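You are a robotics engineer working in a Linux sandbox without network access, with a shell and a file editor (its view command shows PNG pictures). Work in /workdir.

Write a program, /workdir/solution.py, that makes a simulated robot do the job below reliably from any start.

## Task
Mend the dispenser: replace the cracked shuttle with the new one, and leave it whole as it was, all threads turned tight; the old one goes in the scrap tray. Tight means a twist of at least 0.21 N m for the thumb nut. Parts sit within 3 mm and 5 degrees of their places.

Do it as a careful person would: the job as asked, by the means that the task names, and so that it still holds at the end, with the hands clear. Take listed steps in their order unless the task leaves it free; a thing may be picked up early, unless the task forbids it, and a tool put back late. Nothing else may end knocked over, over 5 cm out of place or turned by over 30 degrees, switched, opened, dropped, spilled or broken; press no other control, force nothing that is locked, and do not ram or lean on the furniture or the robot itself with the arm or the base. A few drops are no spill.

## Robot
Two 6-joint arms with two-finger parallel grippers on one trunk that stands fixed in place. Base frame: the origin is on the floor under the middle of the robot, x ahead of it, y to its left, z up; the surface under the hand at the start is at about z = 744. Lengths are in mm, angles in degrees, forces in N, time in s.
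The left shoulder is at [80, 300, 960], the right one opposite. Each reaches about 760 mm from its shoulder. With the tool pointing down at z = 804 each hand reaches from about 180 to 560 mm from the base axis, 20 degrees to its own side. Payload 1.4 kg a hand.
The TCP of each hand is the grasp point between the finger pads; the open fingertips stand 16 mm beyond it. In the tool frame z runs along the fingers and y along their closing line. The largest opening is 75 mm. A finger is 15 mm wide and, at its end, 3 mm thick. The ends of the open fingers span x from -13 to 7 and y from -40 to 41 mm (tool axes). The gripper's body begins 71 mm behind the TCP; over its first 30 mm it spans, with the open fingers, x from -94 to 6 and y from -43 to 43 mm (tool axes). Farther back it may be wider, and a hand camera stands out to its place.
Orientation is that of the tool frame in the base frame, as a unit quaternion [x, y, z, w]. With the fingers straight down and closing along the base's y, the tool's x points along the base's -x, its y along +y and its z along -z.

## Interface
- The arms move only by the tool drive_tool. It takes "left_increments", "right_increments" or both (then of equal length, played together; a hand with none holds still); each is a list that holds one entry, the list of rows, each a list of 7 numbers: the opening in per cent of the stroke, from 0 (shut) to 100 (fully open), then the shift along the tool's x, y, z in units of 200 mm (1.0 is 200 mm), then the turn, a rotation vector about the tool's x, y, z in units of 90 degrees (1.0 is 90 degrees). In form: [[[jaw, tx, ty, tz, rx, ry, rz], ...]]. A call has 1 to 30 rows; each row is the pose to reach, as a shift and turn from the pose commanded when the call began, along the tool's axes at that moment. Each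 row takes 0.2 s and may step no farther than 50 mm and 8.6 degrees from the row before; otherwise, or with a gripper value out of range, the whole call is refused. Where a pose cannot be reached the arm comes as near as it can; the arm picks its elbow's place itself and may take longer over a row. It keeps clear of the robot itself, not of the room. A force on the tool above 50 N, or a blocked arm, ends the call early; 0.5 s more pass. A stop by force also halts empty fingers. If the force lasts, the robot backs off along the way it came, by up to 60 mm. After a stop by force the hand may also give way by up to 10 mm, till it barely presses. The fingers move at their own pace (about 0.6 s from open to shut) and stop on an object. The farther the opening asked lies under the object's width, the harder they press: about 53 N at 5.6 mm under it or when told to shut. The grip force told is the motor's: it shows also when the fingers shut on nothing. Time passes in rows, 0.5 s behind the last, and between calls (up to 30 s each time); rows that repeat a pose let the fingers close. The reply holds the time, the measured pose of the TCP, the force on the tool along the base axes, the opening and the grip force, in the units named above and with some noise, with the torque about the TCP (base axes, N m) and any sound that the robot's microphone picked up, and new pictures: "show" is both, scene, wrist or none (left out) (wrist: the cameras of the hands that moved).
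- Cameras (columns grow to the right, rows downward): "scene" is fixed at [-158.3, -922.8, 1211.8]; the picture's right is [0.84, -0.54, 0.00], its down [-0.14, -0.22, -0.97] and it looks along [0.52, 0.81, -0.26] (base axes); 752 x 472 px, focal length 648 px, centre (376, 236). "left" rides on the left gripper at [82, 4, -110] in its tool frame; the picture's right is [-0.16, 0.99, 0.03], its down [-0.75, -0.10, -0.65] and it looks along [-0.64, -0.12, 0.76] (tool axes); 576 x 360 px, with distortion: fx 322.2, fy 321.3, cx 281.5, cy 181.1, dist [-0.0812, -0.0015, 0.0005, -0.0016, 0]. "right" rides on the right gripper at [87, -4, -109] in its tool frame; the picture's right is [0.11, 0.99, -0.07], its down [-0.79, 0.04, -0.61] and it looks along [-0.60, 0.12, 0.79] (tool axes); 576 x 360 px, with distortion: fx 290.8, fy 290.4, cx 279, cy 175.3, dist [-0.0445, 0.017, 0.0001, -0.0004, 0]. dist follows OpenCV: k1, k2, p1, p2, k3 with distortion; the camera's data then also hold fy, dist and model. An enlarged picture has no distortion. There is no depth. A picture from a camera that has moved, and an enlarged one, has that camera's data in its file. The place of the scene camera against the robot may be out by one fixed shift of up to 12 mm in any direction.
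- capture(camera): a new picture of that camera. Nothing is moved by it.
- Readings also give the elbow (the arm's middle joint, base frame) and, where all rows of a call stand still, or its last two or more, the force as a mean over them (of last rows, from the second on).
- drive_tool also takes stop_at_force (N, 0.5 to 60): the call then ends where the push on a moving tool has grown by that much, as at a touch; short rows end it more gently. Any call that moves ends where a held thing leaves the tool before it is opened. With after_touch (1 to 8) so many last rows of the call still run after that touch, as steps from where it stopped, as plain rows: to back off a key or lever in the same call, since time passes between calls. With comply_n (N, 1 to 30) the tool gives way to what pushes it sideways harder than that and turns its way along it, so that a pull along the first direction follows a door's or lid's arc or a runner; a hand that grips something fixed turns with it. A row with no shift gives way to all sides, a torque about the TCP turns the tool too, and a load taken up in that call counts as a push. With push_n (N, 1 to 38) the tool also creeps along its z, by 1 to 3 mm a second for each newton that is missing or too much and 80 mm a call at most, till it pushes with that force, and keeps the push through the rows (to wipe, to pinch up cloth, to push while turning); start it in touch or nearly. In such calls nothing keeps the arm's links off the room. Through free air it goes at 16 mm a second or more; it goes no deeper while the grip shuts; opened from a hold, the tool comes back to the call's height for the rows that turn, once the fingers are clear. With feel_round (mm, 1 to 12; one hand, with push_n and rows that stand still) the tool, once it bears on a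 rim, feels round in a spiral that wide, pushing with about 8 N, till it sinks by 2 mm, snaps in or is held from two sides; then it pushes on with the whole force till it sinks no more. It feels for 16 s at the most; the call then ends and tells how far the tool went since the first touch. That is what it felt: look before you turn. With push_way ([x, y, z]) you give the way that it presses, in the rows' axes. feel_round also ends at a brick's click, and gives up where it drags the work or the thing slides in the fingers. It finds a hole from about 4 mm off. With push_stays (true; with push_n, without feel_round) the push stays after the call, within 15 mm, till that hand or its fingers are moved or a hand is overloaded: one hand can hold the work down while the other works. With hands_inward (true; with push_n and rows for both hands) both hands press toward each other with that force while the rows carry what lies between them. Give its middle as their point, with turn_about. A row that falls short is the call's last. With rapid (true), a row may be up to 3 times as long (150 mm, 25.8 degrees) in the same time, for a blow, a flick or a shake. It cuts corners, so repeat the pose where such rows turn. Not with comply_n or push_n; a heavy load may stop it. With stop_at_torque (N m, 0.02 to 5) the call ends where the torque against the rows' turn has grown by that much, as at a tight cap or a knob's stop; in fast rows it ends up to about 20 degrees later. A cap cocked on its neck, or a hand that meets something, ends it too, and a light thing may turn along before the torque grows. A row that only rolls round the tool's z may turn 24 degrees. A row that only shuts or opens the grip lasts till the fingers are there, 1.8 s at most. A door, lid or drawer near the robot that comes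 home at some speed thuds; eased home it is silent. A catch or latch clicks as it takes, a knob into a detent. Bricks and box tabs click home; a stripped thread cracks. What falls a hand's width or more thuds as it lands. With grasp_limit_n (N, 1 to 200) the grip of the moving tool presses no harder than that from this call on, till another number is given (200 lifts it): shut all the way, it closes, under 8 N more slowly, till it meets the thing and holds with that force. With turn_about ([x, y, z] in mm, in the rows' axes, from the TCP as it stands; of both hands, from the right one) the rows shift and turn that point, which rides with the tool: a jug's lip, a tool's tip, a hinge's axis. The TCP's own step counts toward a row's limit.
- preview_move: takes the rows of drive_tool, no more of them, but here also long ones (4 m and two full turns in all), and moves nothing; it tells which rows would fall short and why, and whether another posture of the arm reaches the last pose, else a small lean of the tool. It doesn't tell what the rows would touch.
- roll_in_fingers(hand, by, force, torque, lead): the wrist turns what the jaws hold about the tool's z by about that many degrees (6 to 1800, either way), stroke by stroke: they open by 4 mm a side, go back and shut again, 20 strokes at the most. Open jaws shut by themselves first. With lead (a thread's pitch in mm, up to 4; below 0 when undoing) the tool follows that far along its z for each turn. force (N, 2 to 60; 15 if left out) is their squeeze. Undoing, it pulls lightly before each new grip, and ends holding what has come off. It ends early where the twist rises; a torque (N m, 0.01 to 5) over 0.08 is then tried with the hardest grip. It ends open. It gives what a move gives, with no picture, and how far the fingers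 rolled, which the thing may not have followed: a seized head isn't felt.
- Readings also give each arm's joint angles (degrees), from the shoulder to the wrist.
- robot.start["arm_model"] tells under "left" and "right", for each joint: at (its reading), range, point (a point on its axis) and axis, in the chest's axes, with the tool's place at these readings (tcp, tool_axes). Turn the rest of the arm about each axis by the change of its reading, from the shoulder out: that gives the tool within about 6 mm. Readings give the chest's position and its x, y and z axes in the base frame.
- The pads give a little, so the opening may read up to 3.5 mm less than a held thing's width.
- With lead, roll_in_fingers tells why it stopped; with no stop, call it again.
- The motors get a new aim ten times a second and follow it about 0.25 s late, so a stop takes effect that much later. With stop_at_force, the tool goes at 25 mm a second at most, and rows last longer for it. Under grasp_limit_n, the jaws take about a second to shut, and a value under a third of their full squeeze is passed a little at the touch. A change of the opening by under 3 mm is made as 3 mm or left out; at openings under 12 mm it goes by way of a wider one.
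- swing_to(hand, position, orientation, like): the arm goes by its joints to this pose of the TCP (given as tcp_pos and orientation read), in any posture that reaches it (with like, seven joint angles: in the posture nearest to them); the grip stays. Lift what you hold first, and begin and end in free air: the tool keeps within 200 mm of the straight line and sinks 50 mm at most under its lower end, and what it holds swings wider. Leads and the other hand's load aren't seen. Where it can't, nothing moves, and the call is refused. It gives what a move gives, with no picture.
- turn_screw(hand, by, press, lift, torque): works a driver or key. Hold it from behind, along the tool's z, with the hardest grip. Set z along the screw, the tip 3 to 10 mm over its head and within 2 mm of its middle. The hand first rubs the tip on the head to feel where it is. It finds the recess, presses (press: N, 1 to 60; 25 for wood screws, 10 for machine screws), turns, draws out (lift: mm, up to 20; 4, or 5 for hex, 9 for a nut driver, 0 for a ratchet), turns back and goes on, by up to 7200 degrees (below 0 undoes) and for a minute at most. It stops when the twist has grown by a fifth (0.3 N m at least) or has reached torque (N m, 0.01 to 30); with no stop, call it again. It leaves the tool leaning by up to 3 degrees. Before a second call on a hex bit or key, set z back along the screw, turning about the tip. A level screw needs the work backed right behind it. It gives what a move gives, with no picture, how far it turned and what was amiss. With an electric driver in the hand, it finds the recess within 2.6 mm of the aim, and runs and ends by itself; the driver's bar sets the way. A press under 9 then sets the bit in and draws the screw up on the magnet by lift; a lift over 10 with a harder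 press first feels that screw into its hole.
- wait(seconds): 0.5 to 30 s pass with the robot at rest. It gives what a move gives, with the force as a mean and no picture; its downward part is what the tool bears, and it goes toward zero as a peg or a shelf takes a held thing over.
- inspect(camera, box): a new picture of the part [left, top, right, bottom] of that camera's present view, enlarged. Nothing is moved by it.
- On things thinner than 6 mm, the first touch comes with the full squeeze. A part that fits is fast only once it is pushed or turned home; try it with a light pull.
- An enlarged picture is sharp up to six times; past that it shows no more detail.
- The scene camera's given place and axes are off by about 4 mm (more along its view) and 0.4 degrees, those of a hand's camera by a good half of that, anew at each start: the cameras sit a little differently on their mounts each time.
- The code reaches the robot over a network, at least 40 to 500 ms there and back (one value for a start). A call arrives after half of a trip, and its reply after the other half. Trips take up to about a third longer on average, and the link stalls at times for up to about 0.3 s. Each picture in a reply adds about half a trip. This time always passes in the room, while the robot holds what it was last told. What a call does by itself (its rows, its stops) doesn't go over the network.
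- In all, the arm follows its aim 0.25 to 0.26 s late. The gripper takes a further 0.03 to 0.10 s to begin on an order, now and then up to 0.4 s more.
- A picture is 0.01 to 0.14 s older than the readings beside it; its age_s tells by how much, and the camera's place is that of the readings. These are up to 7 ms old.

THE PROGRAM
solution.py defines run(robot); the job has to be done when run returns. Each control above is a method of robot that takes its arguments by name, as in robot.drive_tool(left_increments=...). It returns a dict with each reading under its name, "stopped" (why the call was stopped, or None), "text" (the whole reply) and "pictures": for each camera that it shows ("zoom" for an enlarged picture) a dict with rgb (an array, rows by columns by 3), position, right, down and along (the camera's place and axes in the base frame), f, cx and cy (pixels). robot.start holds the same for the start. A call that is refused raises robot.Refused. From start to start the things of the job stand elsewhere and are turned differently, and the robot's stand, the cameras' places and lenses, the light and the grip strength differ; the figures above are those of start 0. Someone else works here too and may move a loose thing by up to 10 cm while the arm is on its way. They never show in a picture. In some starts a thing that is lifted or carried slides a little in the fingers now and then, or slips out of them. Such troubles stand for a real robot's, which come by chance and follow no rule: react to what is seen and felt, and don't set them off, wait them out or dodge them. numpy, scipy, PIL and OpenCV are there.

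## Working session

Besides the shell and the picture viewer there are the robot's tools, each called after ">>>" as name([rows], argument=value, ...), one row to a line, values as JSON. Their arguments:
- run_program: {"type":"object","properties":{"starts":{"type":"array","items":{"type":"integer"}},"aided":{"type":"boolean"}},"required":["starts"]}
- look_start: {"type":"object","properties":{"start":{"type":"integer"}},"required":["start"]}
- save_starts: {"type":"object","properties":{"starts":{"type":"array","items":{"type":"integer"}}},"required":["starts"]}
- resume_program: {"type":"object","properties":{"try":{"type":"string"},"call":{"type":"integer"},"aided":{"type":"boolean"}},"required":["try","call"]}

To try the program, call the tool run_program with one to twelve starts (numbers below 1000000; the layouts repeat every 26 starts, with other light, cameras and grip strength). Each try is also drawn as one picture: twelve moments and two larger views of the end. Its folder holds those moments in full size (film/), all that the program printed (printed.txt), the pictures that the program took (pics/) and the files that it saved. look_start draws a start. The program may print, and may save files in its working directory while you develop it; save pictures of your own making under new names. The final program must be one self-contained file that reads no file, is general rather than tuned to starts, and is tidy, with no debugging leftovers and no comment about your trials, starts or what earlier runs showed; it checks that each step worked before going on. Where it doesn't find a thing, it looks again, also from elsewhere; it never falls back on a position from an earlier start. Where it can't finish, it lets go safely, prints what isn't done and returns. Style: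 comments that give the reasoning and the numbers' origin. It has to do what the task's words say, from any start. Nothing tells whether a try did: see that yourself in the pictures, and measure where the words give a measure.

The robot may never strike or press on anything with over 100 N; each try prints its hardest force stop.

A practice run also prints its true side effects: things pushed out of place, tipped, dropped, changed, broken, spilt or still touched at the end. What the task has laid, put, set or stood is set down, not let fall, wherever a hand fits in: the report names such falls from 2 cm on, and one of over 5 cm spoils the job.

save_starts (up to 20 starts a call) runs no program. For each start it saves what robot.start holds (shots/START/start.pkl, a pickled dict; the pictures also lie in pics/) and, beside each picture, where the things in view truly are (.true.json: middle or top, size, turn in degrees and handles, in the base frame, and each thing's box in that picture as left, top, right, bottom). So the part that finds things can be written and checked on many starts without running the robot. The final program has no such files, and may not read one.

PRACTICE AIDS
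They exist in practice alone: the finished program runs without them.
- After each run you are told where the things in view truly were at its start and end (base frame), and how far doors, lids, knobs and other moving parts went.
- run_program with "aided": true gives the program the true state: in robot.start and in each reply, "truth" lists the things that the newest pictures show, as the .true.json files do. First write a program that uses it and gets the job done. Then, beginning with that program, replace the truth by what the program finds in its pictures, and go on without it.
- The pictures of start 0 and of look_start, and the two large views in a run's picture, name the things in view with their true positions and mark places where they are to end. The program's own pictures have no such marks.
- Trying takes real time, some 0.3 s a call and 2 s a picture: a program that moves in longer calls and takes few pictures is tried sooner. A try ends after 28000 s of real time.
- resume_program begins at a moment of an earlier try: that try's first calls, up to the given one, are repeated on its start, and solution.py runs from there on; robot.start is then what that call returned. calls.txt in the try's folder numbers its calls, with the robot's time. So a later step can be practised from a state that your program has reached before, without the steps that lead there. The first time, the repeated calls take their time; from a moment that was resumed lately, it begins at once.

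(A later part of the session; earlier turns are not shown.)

```bash
cd /workdir && wc -l lib/*.py && cat lib/a_geometry.py lib/b_shapes.py
```

```text
   155 lib/a_geometry.py
   159 lib/b_shapes.py
   201 lib/c_vision.py
   254 lib/d_arm.py
    51 lib/debug.py
   102 lib/e_room.py
   115 lib/f_find.py
   310 lib/g_scene.py
   169 lib/h_handling.py
   234 lib/i_nuts.py
   360 lib/j_job.py
  2110 total
import contextlib
import functools
import itertools
import math

import cv2
import numpy as np
from scipy.ndimage import binary_fill_holes
from scipy.optimize import least_squares
from scipy.spatial.distance import cdist
from scipy.spatial.transform import Rotation


class Trouble(Exception):
    """A step did not work; the text says what was seen or felt."""


# ---------------------------------------------------------------------------
# Poses (4 x 4 matrices, mm and degrees)
# ---------------------------------------------------------------------------

def rot(vector):
    return Rotation.from_rotvec(np.radians(vector)).as_matrix()


def rotvec(R):
    return np.degrees(Rotation.from_matrix(R[:3, :3]).as_rotvec())


def about(axis, angle):
    """Rotation about x (0), y (1) or z (2)."""
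    c, s = math.cos(math.radians(angle)), math.sin(math.radians(angle))
    i, j = (axis + 1) % 3, (axis + 2) % 3
    R = np.eye(3)
    R[i, i], R[i, j], R[j, i], R[j, j] = c, -s, s, c
    return R


def pose(R, p=(0, 0, 0)):
    T = np.eye(4)
    T[:3, :3], T[:3, 3] = R, p
    return T


def shift(x=0., y=0., z=0.):
    return pose(np.eye(3), (x, y, z))


def upright(p, yaw):
    return pose(about(2, yaw), p)


def inv(T):
    return pose(T[:3, :3].T, -T[:3, :3].T @ T[:3, 3])


def apply(T, points):
    return np.asarray(points, float) @ T[:3, :3].T + T[:3, 3]


def nudged(T, step, pivot=None):
    """T shifted by step[:3] and turned by step[3:] about a pivot (its own origin if none)."""
    pivot = T[:3, 3] if pivot is None else pivot
    R = rot(step[3:])
    return pose(R @ T[:3, :3], R @ (T[:3, 3] - pivot) + pivot + step[:3])


def offset(T, goal):
    """The step that nudged() needs to bring T to the goal."""
    return np.r_[goal[:3, 3] - T[:3, 3], rotvec(goal[:3, :3] @ T[:3, :3].T)]


def norm(v):
    return float(np.linalg.norm(v))


def wrap(angle):
    return (angle + 180) % 360 - 180


def bearing(v):
    return math.degrees(math.atan2(v[1], v[0]))


def lean(T):
    """Angle of the z axis from upright."""
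    return math.degrees(math.acos(np.clip(T[2, 2], -1, 1)))


def hand_axes(heading, tilt):
    """Tool axes with a level closing line, the fingers tilted from straight down toward the heading."""
    return about(2, heading) @ about(1, 180 - tilt)


# ---------------------------------------------------------------------------
# Kinematics
# ---------------------------------------------------------------------------

class Linkage:
    """Closed-form kinematics of an arm, with the lengths and ranges of robot.start["arm_model"].

    The six angles are: azimuth, three pitches (each 0 when straight on), wrist yaw, roll.
    """

    def __init__(self, start, side):
        model = start["arm_model"][side]
        point, axis = np.array(model["point"]), np.array(model["axis"])
        wrist = point[5] + axis[5] * ((point[6] - point[5]) @ axis[5])
        self.root = np.r_[point[0, :2], point[1, 2] + start["chest position"][2]]
        self.crank = norm((point[1] - point[0])[:2])
        self.lengths = [norm(point[3] - point[1]), norm(point[4] - point[3]), norm(wrist - point[4])]
        self.hand = np.array(model["tool_axes"]) @ (model["tcp"] - wrist) * [1, 0, 1]
        # The forearm is cranked, so the elbow's and the wrist's readings differ from the plain bends.
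        upper, fore = point[3] - point[1], point[4] - point[3]
        cranked = model["at"][3] - math.degrees(math.acos(upper @ fore / norm(upper) / norm(fore)))
        span = np.array(model["range"])
        turn = np.abs(span[0]).min()
        self.limits = np.array([[-turn, turn], span[1], [0, span[3, 1] - cranked],
                                span[4] + cranked, span[5] - 90, span[6]])

    def frames(self, q):
        """Poses of shoulder, elbow, wrist pitch joint, wrist point and tool."""
        R = about(2, q[0])
        p = self.root + self.crank * R[:, 0]
        chain = []
        for angle, length in zip(q[1:4], self.lengths):
            R = R @ about(1, angle)
            chain.append(pose(R, p))
            p = p + length * R[:, 2]
        chain.append(pose(R, p))
        R = R @ about(0, q[4]) @ about(2, q[5])
        return chain + [pose(R, p + R @ self.hand)]

    def tool(self, q):
        return self.frames(q)[-1]

    def angles(self, T):
        """Joint angles for a tool pose. Beyond reach the elbow's comes out below zero."""
        upper, fore, link = self.lengths
        w = T[:3, 3] - T[:3, :3] @ self.hand - self.root
        azimuth = bearing(w)
        R = about(2, -azimuth) @ T[:3, :3]
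        pitch = math.atan2(R[0, 2], R[2, 2]) % (2 * math.pi)
        out = math.hypot(w[0], w[1]) - self.crank - link * math.sin(pitch)
        up = w[2] - link * math.cos(pitch)
        c = (out ** 2 + up ** 2 - upper ** 2 - fore ** 2) / (2 * upper * fore)
        elbow = math.acos(max(c, -1)) if c < 1 else -math.sqrt(2 * (c - 1))
        shoulder = math.atan2(out, up) - math.atan2(fore * math.sin(elbow), upper + fore * math.cos(elbow))
        return np.r_[azimuth, np.degrees([shoulder, elbow, pitch - shoulder - elbow,
                                          math.asin(np.clip(-R[1, 2], -1, 1)), math.atan2(R[1, 0], R[1, 1])])]

    def slack(self, q):
        """Degrees left to the nearest end. A nearly straight elbow counts as near an end."""
        room = np.minimum(q - self.limits[:, 0], self.limits[:, 1] - q)
        return min(room.min(), (q[2] - 12) / 2)
# ---------------------------------------------------------------------------
# Shapes
# ---------------------------------------------------------------------------

def disc(radius, x=0., y=0.):
    a = np.linspace(0, 2 * np.pi, 32, endpoint=False)
    return np.c_[x + radius * np.cos(a), y + radius * np.sin(a)]


def rect(x0, x1, y0, y1, corner=0.):
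    middles = [(x1 - corner, y1 - corner), (x0 + corner, y1 - corner),
               (x0 + corner, y0 + corner), (x1 - corner, y0 + corner)]
    if not corner:
        return np.array(middles, float)
    arcs = [np.radians(90 * k + np.linspace(0, 90, 4)) for k in range(4)]
    return np.vstack([m + corner * np.c_[np.cos(a), np.sin(a)] for m, a in zip(middles, arcs)])


class Prism:
    """An upright convex prism. A hole shows only its mouth and hides nothing."""

    def __init__(self, outline, low, high, hole=False, seam=True):
        self.low, self.high, self.hole, self.seam = low, high, hole, seam
        ahead = np.roll(outline, -1, 0)
        side = ahead - outline
        self.normal = np.c_[side[:, 1], -side[:, 0]] / np.linalg.norm(side, axis=1)[:, None]
        self.reach = (self.normal * outline).sum(1)
        self.sharp = (self.normal * np.roll(self.normal, 1, 0)).sum(1) < 0.6
        one = np.ones(len(outline))
        self.planes = np.vstack([np.c_[self.normal, 0 * one], [0, 0, -1], [0, 0, 1]])
        self.levels = np.r_[self.reach, -low, high]
        # Edges in the order: lower rim, upper rim, uprights.
        self.starts = np.vstack([np.c_[outline, low * one], np.c_[outline, high * one], np.c_[outline, low * one]])
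        self.ends = np.vstack([np.c_[ahead, low * one], np.c_[ahead, high * one], np.c_[outline, high * one]])
        self.middle = self.starts[:2 * len(one)].mean(0)
        self.radius = np.linalg.norm(self.starts - self.middle, axis=1).max()

    def shown(self, eye):
        """Which edges are creases or outlines as seen from the eye."""
        front = (self.normal @ eye[:2] > self.reach) & (not self.hole)
        return np.r_[(front & self.seam) | (eye[2] < self.low), front | (eye[2] > self.high),
                     (front != np.roll(front, 1)) | (front & self.sharp)]

    def hides(self, eye, rays, grow):
        """Which of the lines from the eye to eye + ray pass through the prism."""
        to = self.middle - eye
        near = to @ to - (rays @ to) ** 2 / (rays * rays).sum(1) < (self.radius + 2 * abs(grow)) ** 2
        if near.any():
            rate = rays[near] @ self.planes.T
            t = (self.levels + grow - self.planes @ eye) / np.where(rate == 0, 1e-9, rate)
            enter, leave = np.where(rate < 0, t, 0).max(1), np.where(rate >= 0, t, 1).min(1)
            near[near] = np.maximum(enter, 0) < np.minimum(leave, 1)
        return near


class Body:
    """A rigid thing made of prisms, at some multiple of their size."""

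    def __init__(self, prisms, size=1.):
        self.prisms, self.size = prisms, size
        self.starts = np.vstack([p.starts for p in prisms]) * size
        self.spans = np.vstack([p.ends for p in prisms]) * size - self.starts

    def edges(self, eye, step):
        """Points and directions along the edges that face the eye, a visual angle `step` apart."""
        on = np.concatenate([p.shown(eye / self.size) for p in self.prisms])
        starts, spans = self.starts[on], self.spans[on]
        to = starts + spans / 2 - eye
        angle = np.linalg.norm(np.cross(spans, to), axis=1) / (to * to).sum(1)
        total = np.r_[0, np.cumsum(angle)]
        at = np.arange(step / 2, total[-1], step)
        i = np.searchsorted(total, at, "right") - 1
        return (starts[i] + ((at - total[i]) / angle[i])[:, None] * spans[i],
                spans[i] / np.linalg.norm(spans[i], axis=1)[:, None])

    def hides(self, eye, points, grow):
        eye, hidden = eye / self.size, np.zeros(len(points), bool)
        rays = points / self.size - eye
        for prism in self.prisms:
            if not prism.hole:
                hidden |= prism.hides(eye, rays, grow)
        return hidden

    def blocks(self):
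        """The corners of each solid prism."""
        return [p.starts[:2 * len(p.reach)] * self.size for p in self.prisms if not p.hole]

    def dots(self):
        """Points on the edges, about 12 mm apart."""
        points = np.vstack([self.starts + t * self.spans for t in np.linspace(0, 1, 9)])
        return points[np.unique(np.round(points / 12), axis=0, return_index=True)[1]]


class Parts:
    """The dispenser's parts. The figures are the product's proportions, measured in enlarged pictures
    and stated for a plate length of 126 mm; `size` is this specimen's multiple of that.

    Dispenser frame: origin on the table under the hopper, x along the plates, y away from the bead cup.
    A nut's origin is the middle of its underside, a shuttle's the point of its underside that
    belongs under the hopper.
    """

    def __init__(self, size):
        self.size = size
        rods = [Prism(disc(2.9, x), 66.5, 163.6) for x in (-50, 50)]
        plate = rect(-63, 63, -26, 26, 5.4)
        self.base = Body([Prism(rect(-66.7, 66.7, -86.8, 75.6), 3.5, 9.8),
                          Prism(rect(-29.7, 29.7, -78.4, -26), 9.8, 21.7),
                          Prism(rect(-27.4, 27.4, -76, -27), 9.8, 21.7, hole=True),
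                          Prism(rect(-62.8, 62.8, -25.9, 72), 9.8, 49.6),
                          Prism(rect(-62.8, -16.9, -25.9, 72), 49.6, 66.5, seam=False),
                          Prism(rect(16.9, 62.8, -25.9, 72), 49.6, 66.5, seam=False)] + rods, size)
        self.hopper = Body([Prism(plate, 66.6, 74.6), Prism(disc(24.5), 74.6, 144.9)], size)
        self.top = Body([Prism(plate, 144.9, 152.6), Prism(disc(8.8), 152.6, 170.1)], size)
        self.nut = Body([Prism(disc(8), 0, 4), Prism(disc(12.5), 4, 15),
                         Prism(disc(3.6), 0, 15, hole=True)], size)
        self.shuttle = Body([Prism(rect(-16, 16, -46, 66), 0, 15.8),
                             Prism(rect(-15.6, 15.6, -59.5, -46.2), 0.3, 29.4),
                             Prism(rect(-15.9, 15.9, 58.2, 66), 15.8, 27.5, seam=False),
                             Prism(disc(6), 0, 15.8, hole=True)], size)


# Landmarks in the same frames and at the same size.
ROD_X, ROD_TOP, NUT_SEAT, GUIDE_SEAT = 50., 164., 152.6, 66.6
CHANNEL_FLOOR, MOUTH = 50., -26.
NOSE, KNOB = 66., -52.8
NUT_WIDTH, SHUTTLE_WIDTH, KNOB_WIDTH, PLATE_WIDTH = 25., 32., 13.3, 52.
TRAY_RIM, TRAY_FLOOR = 30., 4.


def tray_body(half_width, half_length, height):
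    """Four walls, 3 mm thick."""
    w, n = half_width, half_length
    walls = [rect(x - 1.5, x + 1.5, -n, n) for x in (-w, w)] + [rect(-w, w, y - 1.5, y + 1.5) for y in (-n, n)]
    return Body([Prism(wall, 0, height) for wall in walls] + [Prism(rect(-w, w, -n, n), 0, 1.)])


class Thing:
    """A body, and where it is believed to be: on a carrier (a thing or a hand), on the table, or unknown."""

    def __init__(self, name, carrier=None, local=None, colour=None):
        self.name, self.carrier, self.local, self.colour = name, carrier, local, colour
        self.body, self.width, self.last_seen = None, None, None

    def known(self):
        return self.local is not None and (not isinstance(self.carrier, Thing) or self.carrier.known())

    def where(self):
        return self.local if self.carrier is None else self.carrier.where() @ self.local

    def put(self, T, carrier=None):
        self.carrier, self.local = carrier, T if carrier is None else inv(carrier.where()) @ T

    def lose(self):
        self.last_seen, self.carrier, self.local = self.where(), None, None

    def placed(self):
        return self.body, self.where()
```

```bash
cd /workdir && cat lib/d_arm.py lib/e_room.py
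```

```text
# ---------------------------------------------------------------------------
# An arm with its hand and camera
# ---------------------------------------------------------------------------

STROKE = 75.
# A finger's outline as its own camera sees it (tool axes, y counted from the pad): up the outer
# edge, over the tip and down the pad's far edge.
FINGER = np.array([[6, 19.85, -42], [5.95, 7.45, -12.4], [5.85, 2.6, 15], [5, 0.15, 15.15],
                   [-5, 0, 14.8], [-17.15, 0, 1.3], [-34.6, 1.2, -17.9], [-53, 2.2, -39.9]])
# The same finger as convex blocks, each between two cross-sections (z, far x, thickness).
FINGER_SECTIONS = [(15.5, -5, 2.7), (-12.4, -30, 7.5), (-40, -54, 20), (-54, -97, 25), (-72, -97, 27)]
# A finger as balls (x, y from the pad, z, radius); likewise the gripper's body, its motor and the camera's stalk.
FINGER_BALLS = np.array([(x, r, z, r) for z, r, xs in [
    (14, 1.5, (4.5, -3.5)), (8, 2, (4, -9)), (1, 2.5, (3.5, -5, -14.5)), (-12, 3.7, (2, -12, -26)),
    (-26, 6.5, (-1, -18, -35)), (-42, 10, (-4, -25, -46)), (-60, 12, (-6, -30, -52, -72))] for x in xs]
    + [(-91, 18, -58, 7)])
BODY_BALLS = np.array([(x, y, -86, 16) for x in (-9, -44, -79) for y in (-40, -13, 13, 40)]
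                      + [(-44, 0, -125, 30), (-44, 0, -160, 32)] + [(x, 0, -128, 12) for x in (10, 35, 60)], float)
# The corner of the fingertip that is lowest when the hand is tilted.
TIP = np.array([6., 0., 15.5])
# Degrees that a joint yields for each N mm, from its lag against the torque reading (80 and 10 N m/rad).
SOFTNESS = np.degrees(1 / np.array([80e3, 80e3, 80e3, 10e3, 10e3, 10e3]))
# Friction holds a joint up to half a degree off its command. A tremor of twice that frees it.
TREMOR = np.array([0.9, 1., -1.4, 1., 1., 1.])
UP = np.array([0., 0., 1.])


def hand_at(point, heading, tilt):
    """The tool pose that has the fingertip's lowest corner at a point."""
    R = hand_axes(heading, tilt)
    return pose(R, np.asarray(point, float) - R @ TIP)


class Arm:
    """Moves a hand to true poses: the readings are corrected by joint offsets and by the last look."""

    def __init__(self, link, side):
        self.link, self.side = link, side
        self.linkage = Linkage(link.start, side)
        self.offsets = np.zeros(6)    # true joint angles less read ones
        self.residue = np.zeros(6)    # what the last look showed beyond that
        self.trim = np.zeros(6)       # what is added to the joints' command against sag
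        self.commanded = self.reading()
        self.opening = STROKE
        self.way_out = None           # the shift that brings the hand out from among things
        self.given_mount = inv(self.reading()) @ View(link.start["pictures"][side]).camera
        self.mount = self.given_mount

    def reading(self):
        state = self.link.state
        return pose(Rotation.from_quat(state[self.side + "_orientation"]).as_matrix(), state[self.side + "_tcp_pos"])

    def width(self):
        return self.link.state[self.side + "_gripper_width"]

    def angles(self):
        return self.linkage.angles(self.reading())

    def pose_at(self, q):
        return nudged(self.linkage.tool(q + self.offsets), self.residue)

    def angles_for(self, T):
        return self.linkage.angles(nudged(T, -self.residue)) - self.offsets

    def where(self):
        """The true pose of the tool."""
        return self.pose_at(self.angles())

    def correct(self, true_pose):
        self.residue = offset(self.linkage.tool(self.angles() + self.offsets), true_pose)

    def slack(self, T):
        return self.linkage.slack(self.angles_for(T))

    def hand_blocks(self):
        """Convex blocks, in tool axes, that cover the fingers and the gripper's body."""
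        half = self.width() / 2
        blocks = [np.array([[x, side * (half + y), z] for z, far, thick in pair for x in (6, far) for y in (0, thick)])
                  for side in (-1, 1) for pair in zip(FINGER_SECTIONS, FINGER_SECTIONS[1:])]
        wide = max(half + 27, 45)
        return blocks + [np.array(list(itertools.product((8, -94), (-wide, wide), (-68, -100))))]

    def balls(self, q, opening):
        """Middles and radii of balls that cover the arm in a posture, the fingers' first."""
        shoulder, elbow, wrist, hub, tool = self.linkage.frames(q + self.offsets)
        finger = FINGER_BALLS + [0, opening / 2, 0, 0]
        hand = np.vstack([finger, finger * [1, -1, 1, 1], BODY_BALLS, np.r_[apply(self.mount, [0, 0, -12]), 18]])
        steps = np.linspace(0.2, 1, 6)[:, None]
        links = np.vstack([a[:3, 3] + steps * (b - a)[:3, 3] for a, b in ((shoulder, elbow), (elbow, wrist))]
                          + [apply(hub, [[0, 0, 0], [-62, 0, 0]])])[2:]
        return np.vstack([apply(tool, hand[:, :3]), links]) + self.residue[:3], np.r_[hand[:, 3], [34] * len(links)]

    def play(self, postures, openings=None, **options):
        """Run through postures, one a row. Returns whether a stop that was asked for ended them."""
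        openings = [self.opening] * len(postures) if openings is None else openings
        for first in range(0, len(postures), 30):
            poses = [self.linkage.tool(np.clip(q, *(self.linkage.limits + [1, -1]).T)) for q in postures[first:][:30]]
            steps = [inv(self.commanded) @ T for T in poses]
            rows = [np.r_[100 * opening / STROKE, step[:3, 3] / 200, rotvec(step) / 90].tolist()
                    for step, opening in zip(steps, openings[first:])]
            reply = self.link.call("drive_tool", **{self.side + "_increments": [rows]}, **(options or {"rapid": True}))
            self.commanded, self.opening = poses[-1], openings[first + len(rows) - 1]
            if reply["stopped"] or "short by" in reply["text"]:
                self.relax()
                if options:
                    return True
                raise Trouble(f"the {self.side} arm stopped: {reply['stopped'] or 'it fell short'}")
        return False

    def relax(self):
        """Command the pose that is read. The arm stops pressing, and its command is known exactly again."""
        self.commanded = self.reading()
        with contextlib.suppress(Trouble):
            self.link.call("swing_to", hand=self.side, position=self.commanded[:3, 3].tolist(),
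                           orientation=Rotation.from_matrix(self.commanded[:3, :3]).as_quat().tolist(),
                           like=list(self.link.state[self.side + "_joint angles"]))

    def levers(self, T, point):
        """How far a point that rides with the tool at T moves for a radian of each joint."""
        q, local = self.angles_for(T), apply(inv(T), point)
        return np.array([apply(self.pose_at(q + 0.01 * e), local) - point for e in np.eye(6)]) / math.radians(0.01)

    def pressing(self, T, force=None, point=None):
        """The command under which the soft joints come to rest at T while the tool presses with a force.

        Merely commanding a pose beyond would press sideways too, since the wrist yields much more one way.
        """
        q = self.angles_for(T)
        if self.linkage.slack(q) < -3:
            raise Trouble(f"the {self.side} arm can't reach {T[:3, 3].round()}")
        if force is None:
            return q + self.trim
        return q + self.trim + SOFTNESS * (self.levers(T, T[:3, 3] if point is None else point) @ force)

    def line(self, q, step):
        """Postures along the tool's straight line from the present command, one for each row."""
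        way = offset(self.commanded, self.linkage.tool(q))
        count = max(1, math.ceil(max(norm(way[:3]) / step, norm(way[3:]) / 10)))
        return [self.linkage.angles(nudged(self.commanded, way * k / count)) for k in range(1, count + 1)]

    def move(self, goal, step=15.):
        self.play(self.line(self.pressing(goal), step))

    def glide(self, goal, step=8., force=None, point=None, tremor=0.9):
        """Move with a tremor that fades at the end. Returns the shift that is still missing."""
        postures = self.line(self.pressing(goal, force, point), step)
        sizes = tremor * np.r_[np.ones(len(postures)), 0.85, 0.7, 0.55, 0.4, 0]
        postures += postures[-1:] * 5
        self.play([q + TREMOR * size * (-1) ** (len(sizes) - k) for k, (q, size) in enumerate(zip(postures, sizes))])
        log('  glide miss', offset(self.where(), goal))  #DBG
        return (goal - self.where())[:3, 3]

    def settle(self, goal, tolerance=1.5):
        """Glide to a pose in free air, and trim the command until the readings show it reached."""
        for _ in range(4):
            if norm(self.glide(goal, 10.)) < tolerance:
                return
            self.trim = np.clip(self.trim + 0.8 * (self.angles_for(goal) - self.angles()), -1.5, 1.5)
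        if norm((goal - self.where())[:3, 3]) > 3 * tolerance:
            raise Trouble(f"the {self.side} hand does not get to its aim")

    def grip(self, opening):
        self.opening = opening
        self.play([self.linkage.angles(self.commanded)])

    def release(self, opening):
        """Stop pressing first, or the hand would jump as the fingers open."""
        self.play([self.angles()] * 2, [self.opening, opening])

    def leave(self):
        if self.way_out is not None:
            way, self.way_out = self.way_out, None
            self.move(shift(*way) @ self.where())

    def holds(self, width):
        """Whether the fingers are shut on something this wide. The pads give by up to 3.5 mm."""
        return self.opening == 0 and width - 6 < self.width() < width + 2.5

    def twist(self, point):
        """Torque on the tool about the upright through a point (N m, anticlockwise from above)."""
        force, torque = (self.link.state[self.side + key] for key in ("_ft_force", "_ft_torque"))
        return torque[2] + np.cross(self.where()[:3, 3] - point, force)[2] / 1000

    def picture(self, around=None, span=None):
        """A picture of the hand's camera; enlarged to a height of `span` mm around a point if given."""
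        camera = self.where() @ self.mount
        if around is None:
            view = View(self.link.call("capture", camera=self.side)["pictures"][self.side])
        else:
            whole = View(self.link.start["pictures"][self.side])
            whole.camera = camera
            size = np.array([whole.width, whole.height])
            part = np.clip(span * whole.focal[1] / norm(around - camera[:3, 3]) / whole.height, 1 / 6, 0.95)
            corner = np.clip(whole.project(around) - size * part / 2, 0, size * (1 - part))
            box = [int(v) for v in np.r_[corner, corner + size * part]]
            view = View(self.link.call("inspect", camera=self.side, box=box)["pictures"]["zoom"])
        view.camera = camera
        for block in self.hand_blocks():
            view.paint(view.clear, apply(self.where(), block), 0)
        view.clear = cv2.erode(view.clear, np.ones((5, 5)))
        return view

    def learn_mount(self, shots):
        """Find where the camera truly sits on the hand, from the outline of the black fingers.

        shots: [(view, opening)]. The camera's given place is good to about 2 mm, its axes to 0.2 degrees.
        """
        counts = (18, 12, 3, 4, 8, 10, 10)
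        edge = np.repeat(np.arange(7), counts)
        spans = np.diff(FINGER, axis=0)[edge]
        points = FINGER[edge] + np.concatenate([(np.arange(n) + 0.5) / n for n in counts])[:, None] * spans
        spans /= np.linalg.norm(spans, axis=1)[:, None]
        mirror, error, share = np.array([1, -1, 1]), np.zeros(3), 0.
        for reach in (16, 12, 9, 6, 4, 3, 2, 2):
            rates, misses = [], []
            for view, opening in shots:
                placed, view.camera = view.camera, shift(*error) @ self.given_mount
                both = points + [0, opening / 2, 0]
                both = np.vstack([both, both * mirror])
                pixels, normals = view.across(both, np.vstack([spans, -spans * mirror]))
                steps, colours = view.profiles(pixels, normals, reach)
                grey = (colours.mean(2) / 16) ** 2
                # The finger's edge is the steepest rise out of the dark, going outward.
                rise = grey[:, 2:] - grey[:, :-2]
                place, height = peaks(steps[1:-1], rise * (cv2.erode(grey, np.ones((1, 9)))[:, 1:-1] < 85), 1)
                found = (height[:, 0] > 6) & (pixels > 3).all(1) & (pixels < [view.width - 4, view.height - 4]).all(1)
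                rates.append(np.stack([((view.project(both - 0.1 * e) - pixels) * normals).sum(1)
                                       for e in np.eye(3)], 1)[found] * 10)
                misses.append(place[found, 0])
                view.camera = placed
            J, miss = np.vstack(rates), np.concatenate(misses)
            weight = 3 / reach ** 2 / (1 + (miss / (0.3 * reach)) ** 2) ** 2
            error += np.linalg.solve(J.T @ (J * weight[:, None]) + np.eye(3) / 4, J.T @ (weight * miss) - error / 4)
            share = (np.abs(miss) < 0.7).sum() / (2 * len(points) * len(shots))
        log('mount', self.side, error, share)  #DBG
        self.mount = shift(*error) @ self.given_mount
        return share > 0.5


class Link:
    """The robot's controls, with the newest readings kept at hand."""

    def __init__(self, robot):
        self.robot, self.start, self.state = robot, robot.start, robot.start

    def call(self, control, **arguments):
        try:
            reply = getattr(self.robot, control)(**arguments)
        except self.robot.Refused as refusal:
            raise Trouble(f"{control} was refused: {refusal}") from refusal
        record(control, arguments, reply)  #DBG
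        if "left_tcp_pos" in reply:
            self.state = reply
        return reply
# ---------------------------------------------------------------------------
# Keeping clear of things
# ---------------------------------------------------------------------------

# The robot's beam, with the mast and the two shoulders on it, as the scene camera shows them.
STAND = Body([Prism(rect(-140, 160, -440, 440), 795, 860), Prism(disc(40, -40), 860, 1600)]
             + [Prism(disc(52, 80, y), 860, 1020) for y in (-300, 300)])


class Room:
    """What an arm has to keep clear of: the things, the table, the stand, and the other arm's balls if given."""

    def __init__(self, arm, other, things, table):
        self.arm, self.other, self.table = arm, other, table
        self.load = np.vstack([np.zeros((0, 3))] + [apply(t.local, t.body.dots) for t in things if t.carrier is arm])
        placed = [t.placed() for t in things if t.carrier is not arm] + [(STAND, np.eye(4))]
        blocks = [(inv(T), block) for body, T in placed for block in body.blocks()]
        self.into = np.array([T for T, _ in blocks])
        low, high = (np.array([end(block, 0) for _, block in blocks]) for end in (np.min, np.max))
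        # A round block is a line with a radius, any other is a box.
        self.radius = np.array([(len(block) == 64) * np.ptp(block[:, 0]) / 2 for _, block in blocks])[:, None]
        self.middle, self.half = (high + low) / 2, (high - low) / 2 - self.radius * [1, 1, 0]

    def gaps(self, points):
        """Each point's distance from the nearest block."""
        local = points @ self.into[:, :3, :3].transpose(0, 2, 1) + (self.into[:, :3, 3] - self.middle)[:, None]
        out = np.abs(local) - self.half[:, None]
        flat = np.linalg.norm(np.maximum(out[..., :2], 0), axis=2) + np.minimum(out[..., :2].max(2), 0) - self.radius
        inside = np.minimum(np.maximum(flat, out[..., 2]), 0)
        return (np.hypot(np.maximum(flat, 0), np.maximum(out[..., 2], 0)) + inside).min(0)

    def clearance(self, q, opening, working=False):
        """The smallest gap around the arm and its load. At work, fingers and load may come close to things."""
        points, radii = self.arm.balls(q, opening)
        if len(self.load):
            points = np.vstack([apply(self.arm.pose_at(q), self.load), points])
            radii = np.r_[np.zeros(len(self.load)), radii]
        gaps, heights = self.gaps(points) - radii, points[:, 2] - radii - self.table
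        if working:
            near = len(self.load) + 2 * len(FINGER_BALLS)
            gaps[:near] *= 2
            heights[:near] += 50
        if self.other:
            gaps = np.minimum(gaps, (cdist(points, self.other[0]) - self.other[1]).min(1) - radii)
        return min(gaps.min(), heights.min())

    def merit(self, poses, opening):
        """How well the arm can work at all these poses: 1 or more with ease, 0 or less not at all."""
        merit = 1.5
        for q in map(self.arm.angles_for, poses):
            merit = min(merit, self.arm.linkage.slack(q) / 10)
            if merit <= 0:
                break
            merit = min(merit, self.clearance(q, opening, True) / 20)
        return merit

    def path(self, goal, opening):
        """Postures, one a row, by which the joints get from their present command to the goal's."""
        linkage = self.arm.linkage
        ends = [linkage.angles(self.arm.commanded), self.arm.pressing(goal)]

        def between(stops, step, turn):
            postures = []
            for a, b in zip(stops, stops[1:]):
                poses = [linkage.tool(a + (b - a) * t) for t in np.linspace(0, 1, 5)]
                ways = np.array([offset(S, T) for S, T in zip(poses, poses[1:])]) / np.repeat([step, turn], 3)
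                count = max(1, math.ceil(4 * np.linalg.norm(ways.reshape(-1, 3), axis=1).max()))
                postures += [a + (b - a) * k / count for k in range(1, count + 1)]
            return postures

        def detour(q, up, back):
            T = linkage.tool(q)
            aside = linkage.angles(shift(*(up * UP - back * about(2, q[0])[:, 0])) @ T)
            return np.clip(aside, linkage.limits[:, 0] + [8, 8, 25, 8, 8, 8], linkage.limits[:, 1] - 8)

        def routes():
            yield ends
            sizes = itertools.product((0, 40, 90, 160), (0, 40, 90, 160), (15, 70))
            for first, second, back in sorted(sizes, key=sum):
                yield [ends[0], detour(ends[0], first, back), detour(ends[1], second, back), ends[1]]
            dice = np.random.default_rng(0)
            for _ in range(120):
                vias = [detour(q + dice.normal(0, [8, 4, 4, 15, 15, 15]), *dice.uniform(0, [160, 80])) for q in ends]
                yield [ends[0]] + vias + [ends[1]]

        # The joints trail their command by up to some 15 mm on the way, hence 25 mm where that can be had.
        wanted = min([25] + [self.clearance(q, opening) - 2 for q in ends])
        best, best_gap = None, min(wanted, 6) - 1
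        for stops in routes():
            gap = wanted
            for q in between(stops, 15., 6.):
                gap = min(gap, self.clearance(q, opening))
                if gap <= best_gap:
                    break
            if gap > best_gap:
                best, best_gap = stops, gap
            if gap >= wanted:
                break
        if best is None:
            raise Trouble(f"the {self.arm.side} arm has no free way")
        log('path', len(best), best_gap, wanted)  #DBG
        return between(best, 30., 12.)
```

```bash
cd /workdir && cat lib/g_scene.py
```

```text
# ---------------------------------------------------------------------------
# What the robot believes, and how it keeps that true by looking
# ---------------------------------------------------------------------------

# A shape that lies on its thing finds 0.65 to 0.95 of its edges; a stray fit finds under 0.45.
MATCH = 0.52


class Scene:
    def __init__(self, robot):
        self.link = Link(robot)
        self.arms = [Arm(self.link, side) for side in ("left", "right")]
        self.base = Thing("dispenser")
        self.hopper = Thing("hopper", self.base, np.eye(4))
        self.top = Thing("top plate", self.hopper, np.eye(4))
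        self.nuts = [Thing("thumb nut", self.base, colour=BRASS) for _ in range(2)]
        self.old = Thing("cracked shuttle", self.base, colour=STRAW)
        self.new = Thing("new shuttle", colour=TEAL)
        self.tray = Thing("scrap tray")
        self.things = [self.base, self.hopper, self.top, *self.nuts, self.old, self.new, self.tray]
        self.table = 744.  # the robot's data give this to a centimetre; calibrate() measures it
        self.size = self.table_room = self.back_room = None
        self.resize(1.)

    def resize(self, size):
        self.size, parts = size, Parts(size)
        self.base.body, self.hopper.body, self.top.body = parts.base, parts.hopper, parts.top
        self.hopper.width = PLATE_WIDTH * size
        for nut, x in zip(self.nuts, (-ROD_X, ROD_X)):
            nut.body, nut.width, nut.local = parts.nut, NUT_WIDTH * size, shift(x * size, 0, NUT_SEAT * size)
        for shuttle in (self.old, self.new):
            shuttle.body, shuttle.width = parts.shuttle, SHUTTLE_WIDTH * size
        self.old.local = shift(z=CHANNEL_FLOOR * size)

    def at(self, x=0., y=0., z=0.):
        """The frame of a landmark on the dispenser."""
        return self.base.where() @ shift(x * self.size, y * self.size, z * self.size)

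    def other(self, arm):
        return self.arms[arm is self.arms[0]]

    def placed(self, *besides):
        return [t.placed() for t in self.things if t.known() and t not in besides]

    def room(self, arm, *besides, alone=False):
        other = self.other(arm)
        return Room(arm, None if alone else other.balls(other.angles(), other.width()),
                    [t for t in self.things if t.known() and t not in besides], self.table)

    # ---- going about ----

    def go(self, arm, goal, opening=None):
        """Travel through free air."""
        arm.leave()
        if norm((goal - arm.where())[:3, 3]) > 120:
            arm.residue, arm.trim = np.zeros(6), np.zeros(6)
        arm.opening = arm.opening if opening is None else opening
        arm.play(self.room(arm).path(goal, max(arm.opening, arm.width())))
        if norm((goal - arm.where())[:3, 3]) > 25:
            arm.relax()
            raise Trouble(f"something holds the {arm.side} arm up")

    def stand_by(self, arm):
        """Fold the arm, out of the other one's way and with the fingers over anything on the table."""
        heading = math.copysign(25, arm.linkage.root[1])
        spot = arm.linkage.root + 210 * about(2, heading)[:, 0]
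        goal = hand_at((*spot[:2], self.table + 270), heading, 10)
        if norm((goal - arm.where())[:3, 3]) > 30:
            self.go(arm, goal)

    def face(self, arm, point, turn, tilt, distance):
        """Look between the open fingertips at a place, from as nearly that side and distance as the arm can."""
        room, azimuth, eye = self.room(arm), bearing(point - arm.linkage.root), arm.mount[:3, 3]
        for part, farther, flatter in itertools.product((1, 0.75, 0.5, 0.25), (0, 50, 120), (0, 10, 20, 30)):
            R = hand_axes(azimuth + part * turn, tilt + flatter)
            goal = pose(R, point - R @ (eye + (TIP - eye) * (distance + farther) / norm(TIP - eye)))
            if arm.slack(goal) > 6 and room.clearance(arm.angles_for(goal), STROKE) > 28:
                self.go(arm, goal, STROKE)
                return True
        return False

    # ---- looking ----

    def picture(self, arm, *enlarged):
        view, other = arm.picture(*enlarged), self.other(arm)
        keep_view(view)  #DBG
        points, radii = other.balls(other.angles(), other.width())
        for pixel, radius, depth in zip(view.project(points), radii, apply(inv(view.camera), points)[:, 2]):
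            if depth > 2 * radius:
                cv2.circle(view.clear, pixel.astype(int).tolist(), int((radius + 3) * view.focal[0] / depth), 0, -1)
        return view

    def overviews(self, arms):
        """Pictures of the table from high up, one place after another. The fingers hide another part in each."""
        for (x, y, heading), opening in zip([(300, 230, -25), (300, 230, 5), (370, 130, -45), (330, 130, -5),
                                             (260, 330, -10), (300, 230, 35)], itertools.cycle((STROKE, 15))):
            for arm in arms:
                side = np.sign(arm.linkage.root[1])
                goals = [hand_at((x, side * y, self.table + 275), side * heading, tilt) for tilt in (5, 12, 20, 30)]
                self.go(arm, max(goals, key=lambda goal: min(arm.slack(goal), 3)), opening)
                yield arm, self.picture(arm)

    def spot_dispenser(self, view):
        frame = self.base.local
        self.base.local = np.eye(4)
        bodies = [t.placed() for t in self.things if t.known() and isinstance(t.carrier, Thing) or t is self.base]
        self.base.local = frame
        guesses = [upright((*middle, self.table), direction + turn)
                   for middle, direction, length, width in patches(view, view.coloured(RED), self.table + NUT_SEAT)
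                   if 60 < length < 200 and 20 < width < 110 for turn in range(0, 360, 15)]
        if frame is not None:
            # The camera may be rolled by some degrees, and nearer or farther than it is read.
            middle = apply(frame, 80 * UP)
            ray = middle - view.camera[:3, 3]
            guesses += [nudged(frame, np.r_[farther * ray, roll * ray / norm(ray)], middle)
                        for farther in (-0.05, 0, 0.05) for roll in (-6, -3, 0, 3, 6)]
        return find(view, bodies, guesses, (20, 20, 20, 4, 4, 10), [], reach=50)

    def spot(self, view, thing):
        """Where a view shows a loose thing, and how well; for the tray also its body."""
        others = self.placed(thing)
        if thing is self.tray:
            return self.spot_tray(view, others)
        mask = view.coloured(thing.colour)
        if thing in self.nuts:
            mask &= ~view.cover([t.placed() for t in (*self.nuts, self.old) if t is not thing and t.known()], 2)
            levels = self.table + self.size * np.array([0, 9.8, GUIDE_SEAT, 74.6, NUT_SEAT])  # all it can lie on
            guesses = [shift(*middle, z) for z in levels for middle, _, length, _ in patches(view, mask, z + 12)
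                       if 15 < length < 60]
            doubt = (8, 8, 2, 1, 1, 0.01)
        else:
            if thing is self.old:
                mask &= ~view.cover([t.placed() for t in (self.base, *self.nuts) if t.known()], 2)
            guesses = [upright((*middle, self.table), direction + turn)
                       for middle, direction, length, width in patches(view, mask, self.table + 15)
                       if 60 < length < 240 and 15 < width < 110 for turn in (-90, 90)]
            doubt = (15, 15, 4, 1.5, 1.5, 10)
        return *find(view, [(thing.body, np.eye(4))], guesses, doubt, others, thing.colour), thing.body

    def spot_tray(self, view, others):
        """Find the tray's rectangle, then let its three measures creep to where most edges match."""
        T, halves, match = find_tray(view, others, self.table)
        if match < 0.2:
            return None, 0., None

        def attempt(measures):
            return *fit([view], [(tray_body(*measures), np.eye(4))], T, (5, 5, 1, 0.7, 0.7, 3), others), measures

        best = attempt(np.r_[halves, TRAY_RIM])
        for step, e in itertools.product((3, 1.5, 1.5, 0.7), np.eye(3)):
            T = best[0]
            best = max([best] + [attempt(best[2] + sign * step * e) for sign in (-1, 1)], key=lambda found: found[1])
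        log('tray', match, halves, best[1], best[2], best[0][:3, 3], bearing(best[0][:3, 0]))  #DBG
        return best[0], min(best[1], 2.2 * match), tray_body(*best[2])

    def note(self, thing, views):
        """Take a loose thing's place from the view that shows it best. Returns whether any does."""
        T, share, body = max((self.spot(view, thing) for view in views), key=lambda found: found[1])
        log('note', thing.name, share, T if T is None else (T[:3, 3], bearing(T[:3, 0])))  #DBG
        if share > MATCH + 0.08:
            thing.body = body
            thing.put(upright(T[:3, 3], bearing(T[:3, 0])))
        elif share > MATCH - 0.1:
            thing.last_seen = T
        return share > MATCH + 0.08

    def seek(self, thing):
        """Look for a thing: where it was last, then all over the table, then with the scene camera."""
        arms = [arm for arm in self.arms if not any(t.carrier is arm for t in self.things)]

        def from_close_by():
            if thing.known():
                thing.lose()
            if thing.last_seen is None:
                return False
            point, thing.last_seen = thing.last_seen[:3, 3] * [1, 1, 0.5] + self.table / 2 * UP, None
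            for arm in sorted(arms, key=lambda a: norm(point - a.linkage.root)):
                self.stand_by(self.other(arm))
                for turn in (0, 55, -55):
                    if self.face(arm, point, turn, 0, 340) and self.note(thing, [self.picture(arm)]):
                        return True
            return False

        def scene_view():
            yield None, View(self.link.call("capture", camera="scene")["pictures"]["scene"])

        if not from_close_by():
            for _, view in itertools.chain(self.overviews(arms), scene_view()):
                self.note(thing, [view])
                if from_close_by():
                    return
            raise Trouble(f"the {thing.name} is nowhere to be seen")

    def look(self, arm, *enlarged):
        """Take a picture, and an enlarged one if asked, and correct the hand's pose by the dispenser in them."""
        views = [self.picture(arm)] + ([self.picture(arm, *enlarged)] if enlarged else [])
        fixed = [self.base] + [self.hopper, self.top] * (self.hopper.carrier is self.base)
        place, tool = self.base.where(), arm.where()
        bodies, others = [(t.body, inv(place) @ t.where()) for t in fixed], self.placed(*fixed)
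        T, share = search(views[:1], bodies, place, (5, 5, 5, 1, 1, 2), others, tool[:3, 3])
        if share < MATCH + 0.08:
            T, share = max((T, share), self.spot_dispenser(views[0]), key=lambda found: found[1])
        if share < MATCH:
            overlay('lost', views[0], [(b, T @ P) for b, P in bodies]); log('look lost', share)  #DBG
            raise Trouble("the dispenser isn't seen where it was")
        if enlarged:
            T = fit(views, bodies, T, (1, 1, 1, 0.5, 0.5, 0.5), others, tool[:3, 3], (5, 3, 2))[0]
        # Small differences are the arm's; larger ones mean that the dispenser has moved.
        arm.residue = np.zeros(6)
        seen = arm.where() @ inv(tool) @ T
        now = upright((*apply(seen, 100 * UP)[:2], place[2, 3]), bearing(seen[:3, 0]))
        moved = np.linalg.norm(offset(place, now).reshape(2, 3), axis=1)
        if (moved > [5, 2]).any() and self.other(arm).way_out is None:
            self.base.put(now)
        arm.correct(self.base.where() @ inv(T) @ tool)
        for view in views:
            view.camera = arm.where() @ arm.mount
        log('look', arm.side, share, 'res', arm.residue, 'moved', moved)  #DBG
        if (np.linalg.norm(offset(place, T).reshape(2, 3), axis=1) > [20, 10]).any():
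            raise Trouble("the dispenser has moved")
        return views

    def refine(self, views, thing, doubt, pivot=None):
        """Fit a thing near where it is believed to be, going by the last view first. Returns whether it is there."""
        scale = views[-1].focal[0] / views[0].focal[0]
        T, share = search(views[::-1], [(thing.body, np.eye(4))], thing.where(), doubt, self.placed(thing), pivot,
                          int(3 * min(doubt[:2]) * scale) + 1, math.sqrt(scale))
        log('refine', thing.name, share, offset(np.eye(4), inv(thing.where()) @ T))  #DBG
        overlay(thing.name[:3], views[-1], [(thing.body, T)], self.placed(thing))  #DBG
        if share > MATCH - 0.1:
            thing.put(T, thing.carrier)
        return share > MATCH - 0.1

    # ---- the first look round ----

    def calibrate(self, sightings):
        """Fit the joints' offsets and the dispenser's place and size to sightings of it.

        A sighting is (arm, read angles, the dispenser's pose before the camera if it were of size 1).
        The offsets are a few degrees, the size within some percent, the table within a centimetre.
        """
        def misses(x):
            middle = shift(z=100)
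            place, rows = upright(x[12:15], x[15]) @ middle, [x[:12] / 2.5, [(x[14] - 744) / 10, (x[16] - 1) / 0.05]]
            for arm, q, T in sightings:
                first = 6 * self.arms.index(arm)
                seen = arm.linkage.tool(q + x[first:first + 6]) @ arm.mount @ pose(T[:3, :3], x[16] * T[:3, 3])
                rows.append(offset(place, seen @ middle) / [1, 1, 1, 0.25, 0.25, 0.25] * 300 / norm(T[:3, 3]))
            return np.concatenate(rows)

        place = self.base.where()
        result = least_squares(misses, np.r_[np.zeros(12), place[:3, 3], bearing(place[:3, 0]), 1], x_scale="jac")
        for arm, offsets in zip(self.arms, result.x[:12].reshape(2, 6)):
            arm.offsets = offsets
        self.base.put(upright(result.x[12:15], result.x[15]))
        self.table = result.x[14]
        self.resize(result.x[16])
        log('calib', result.x[:16], round(result.x[16] * 1000), 'worst', np.abs(result.fun).max())  #DBG
        return np.abs(result.fun).max()

    def survey(self):
        """Find the dispenser, measure it and the arms against each other, and find the other things."""
        for arm in self.arms:
            arm.relax()
            T = arm.where()
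            if T[2, 3] < self.table + 240:
                arm.move(pose(T[:3, :3] @ about(1, -12), (*T[:2, 3], self.table + 250)), 30)
        self.base.local = self.new.local = self.tray.local = None
        overviews = ((arm, arm.angles(), arm.width(), view) for arm, view in self.overviews(self.arms))
        shots = list(itertools.islice(overviews, 4))
        for arm in self.arms:
            first = View(self.link.start["pictures"][arm.side]), self.link.start[arm.side + "_gripper_width"]
            arm.learn_mount([first] + [(view, width) for a, _, width, view in shots if a is arm])
        sightings = []

        def sight(arm, q, view):
            view.camera = arm.pose_at(q) @ arm.mount
            T, share = self.spot_dispenser(view)
            log('sight', arm.side, share)  #DBG
            if share > MATCH + 0.08:
                self.base.put(T)
                T = inv(view.camera) @ T
                sightings.append((arm, q, pose(T[:3, :3], T[:3, 3] / self.size)))
                if self.calibrate(sightings) > 8:
                    raise Trouble("the pictures disagree on where the dispenser stands")

        for arm, q, _, view in shots:
            sight(arm, q, view)
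        while not sightings:
            shots.append(next(overviews, None))
            if shots[-1] is None:
                raise Trouble("the dispenser is nowhere to be seen")
            sight(*shots[-1][:2], shots[-1][3])
        for arm in self.arms[::-1]:
            self.stand_by(self.other(arm))
            for turn, tilt, distance in ((0, 5, 400), (-50, 15, 300), (0, 35, 300), (50, 15, 300), (0, 5, 270)):
                if self.face(arm, self.at(z=95)[:3, 3], turn, tilt, distance):
                    shots.append((arm, arm.angles(), arm.width(), self.picture(arm)))
                    sight(arm, arm.angles(), shots[-1][3])
            if sum(a is arm for a, _, _ in sightings) < 3:
                raise Trouble(f"the {arm.side} camera doesn't show the dispenser well enough")
        views = [view for *_, view in shots]
        for arm, q, _, view in shots:
            view.camera = arm.pose_at(q) @ arm.mount
        self.kept = (sightings, [(a, q, w, View.__new__(View)) for a, q, w, v in shots]); [k[3].__dict__.update({a: b for a, b in v.__dict__.items() if a not in ('tone', 'edges')}) for k, v in zip(self.kept[1], views)]  #DBG
        if not self.note(self.new, views):
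            self.seek(self.new)
        self.note(self.tray, views[:4])
        self.seek(self.tray)
        self.table_room, self.back_room = chart_table(views, self.placed(), self.table)
```

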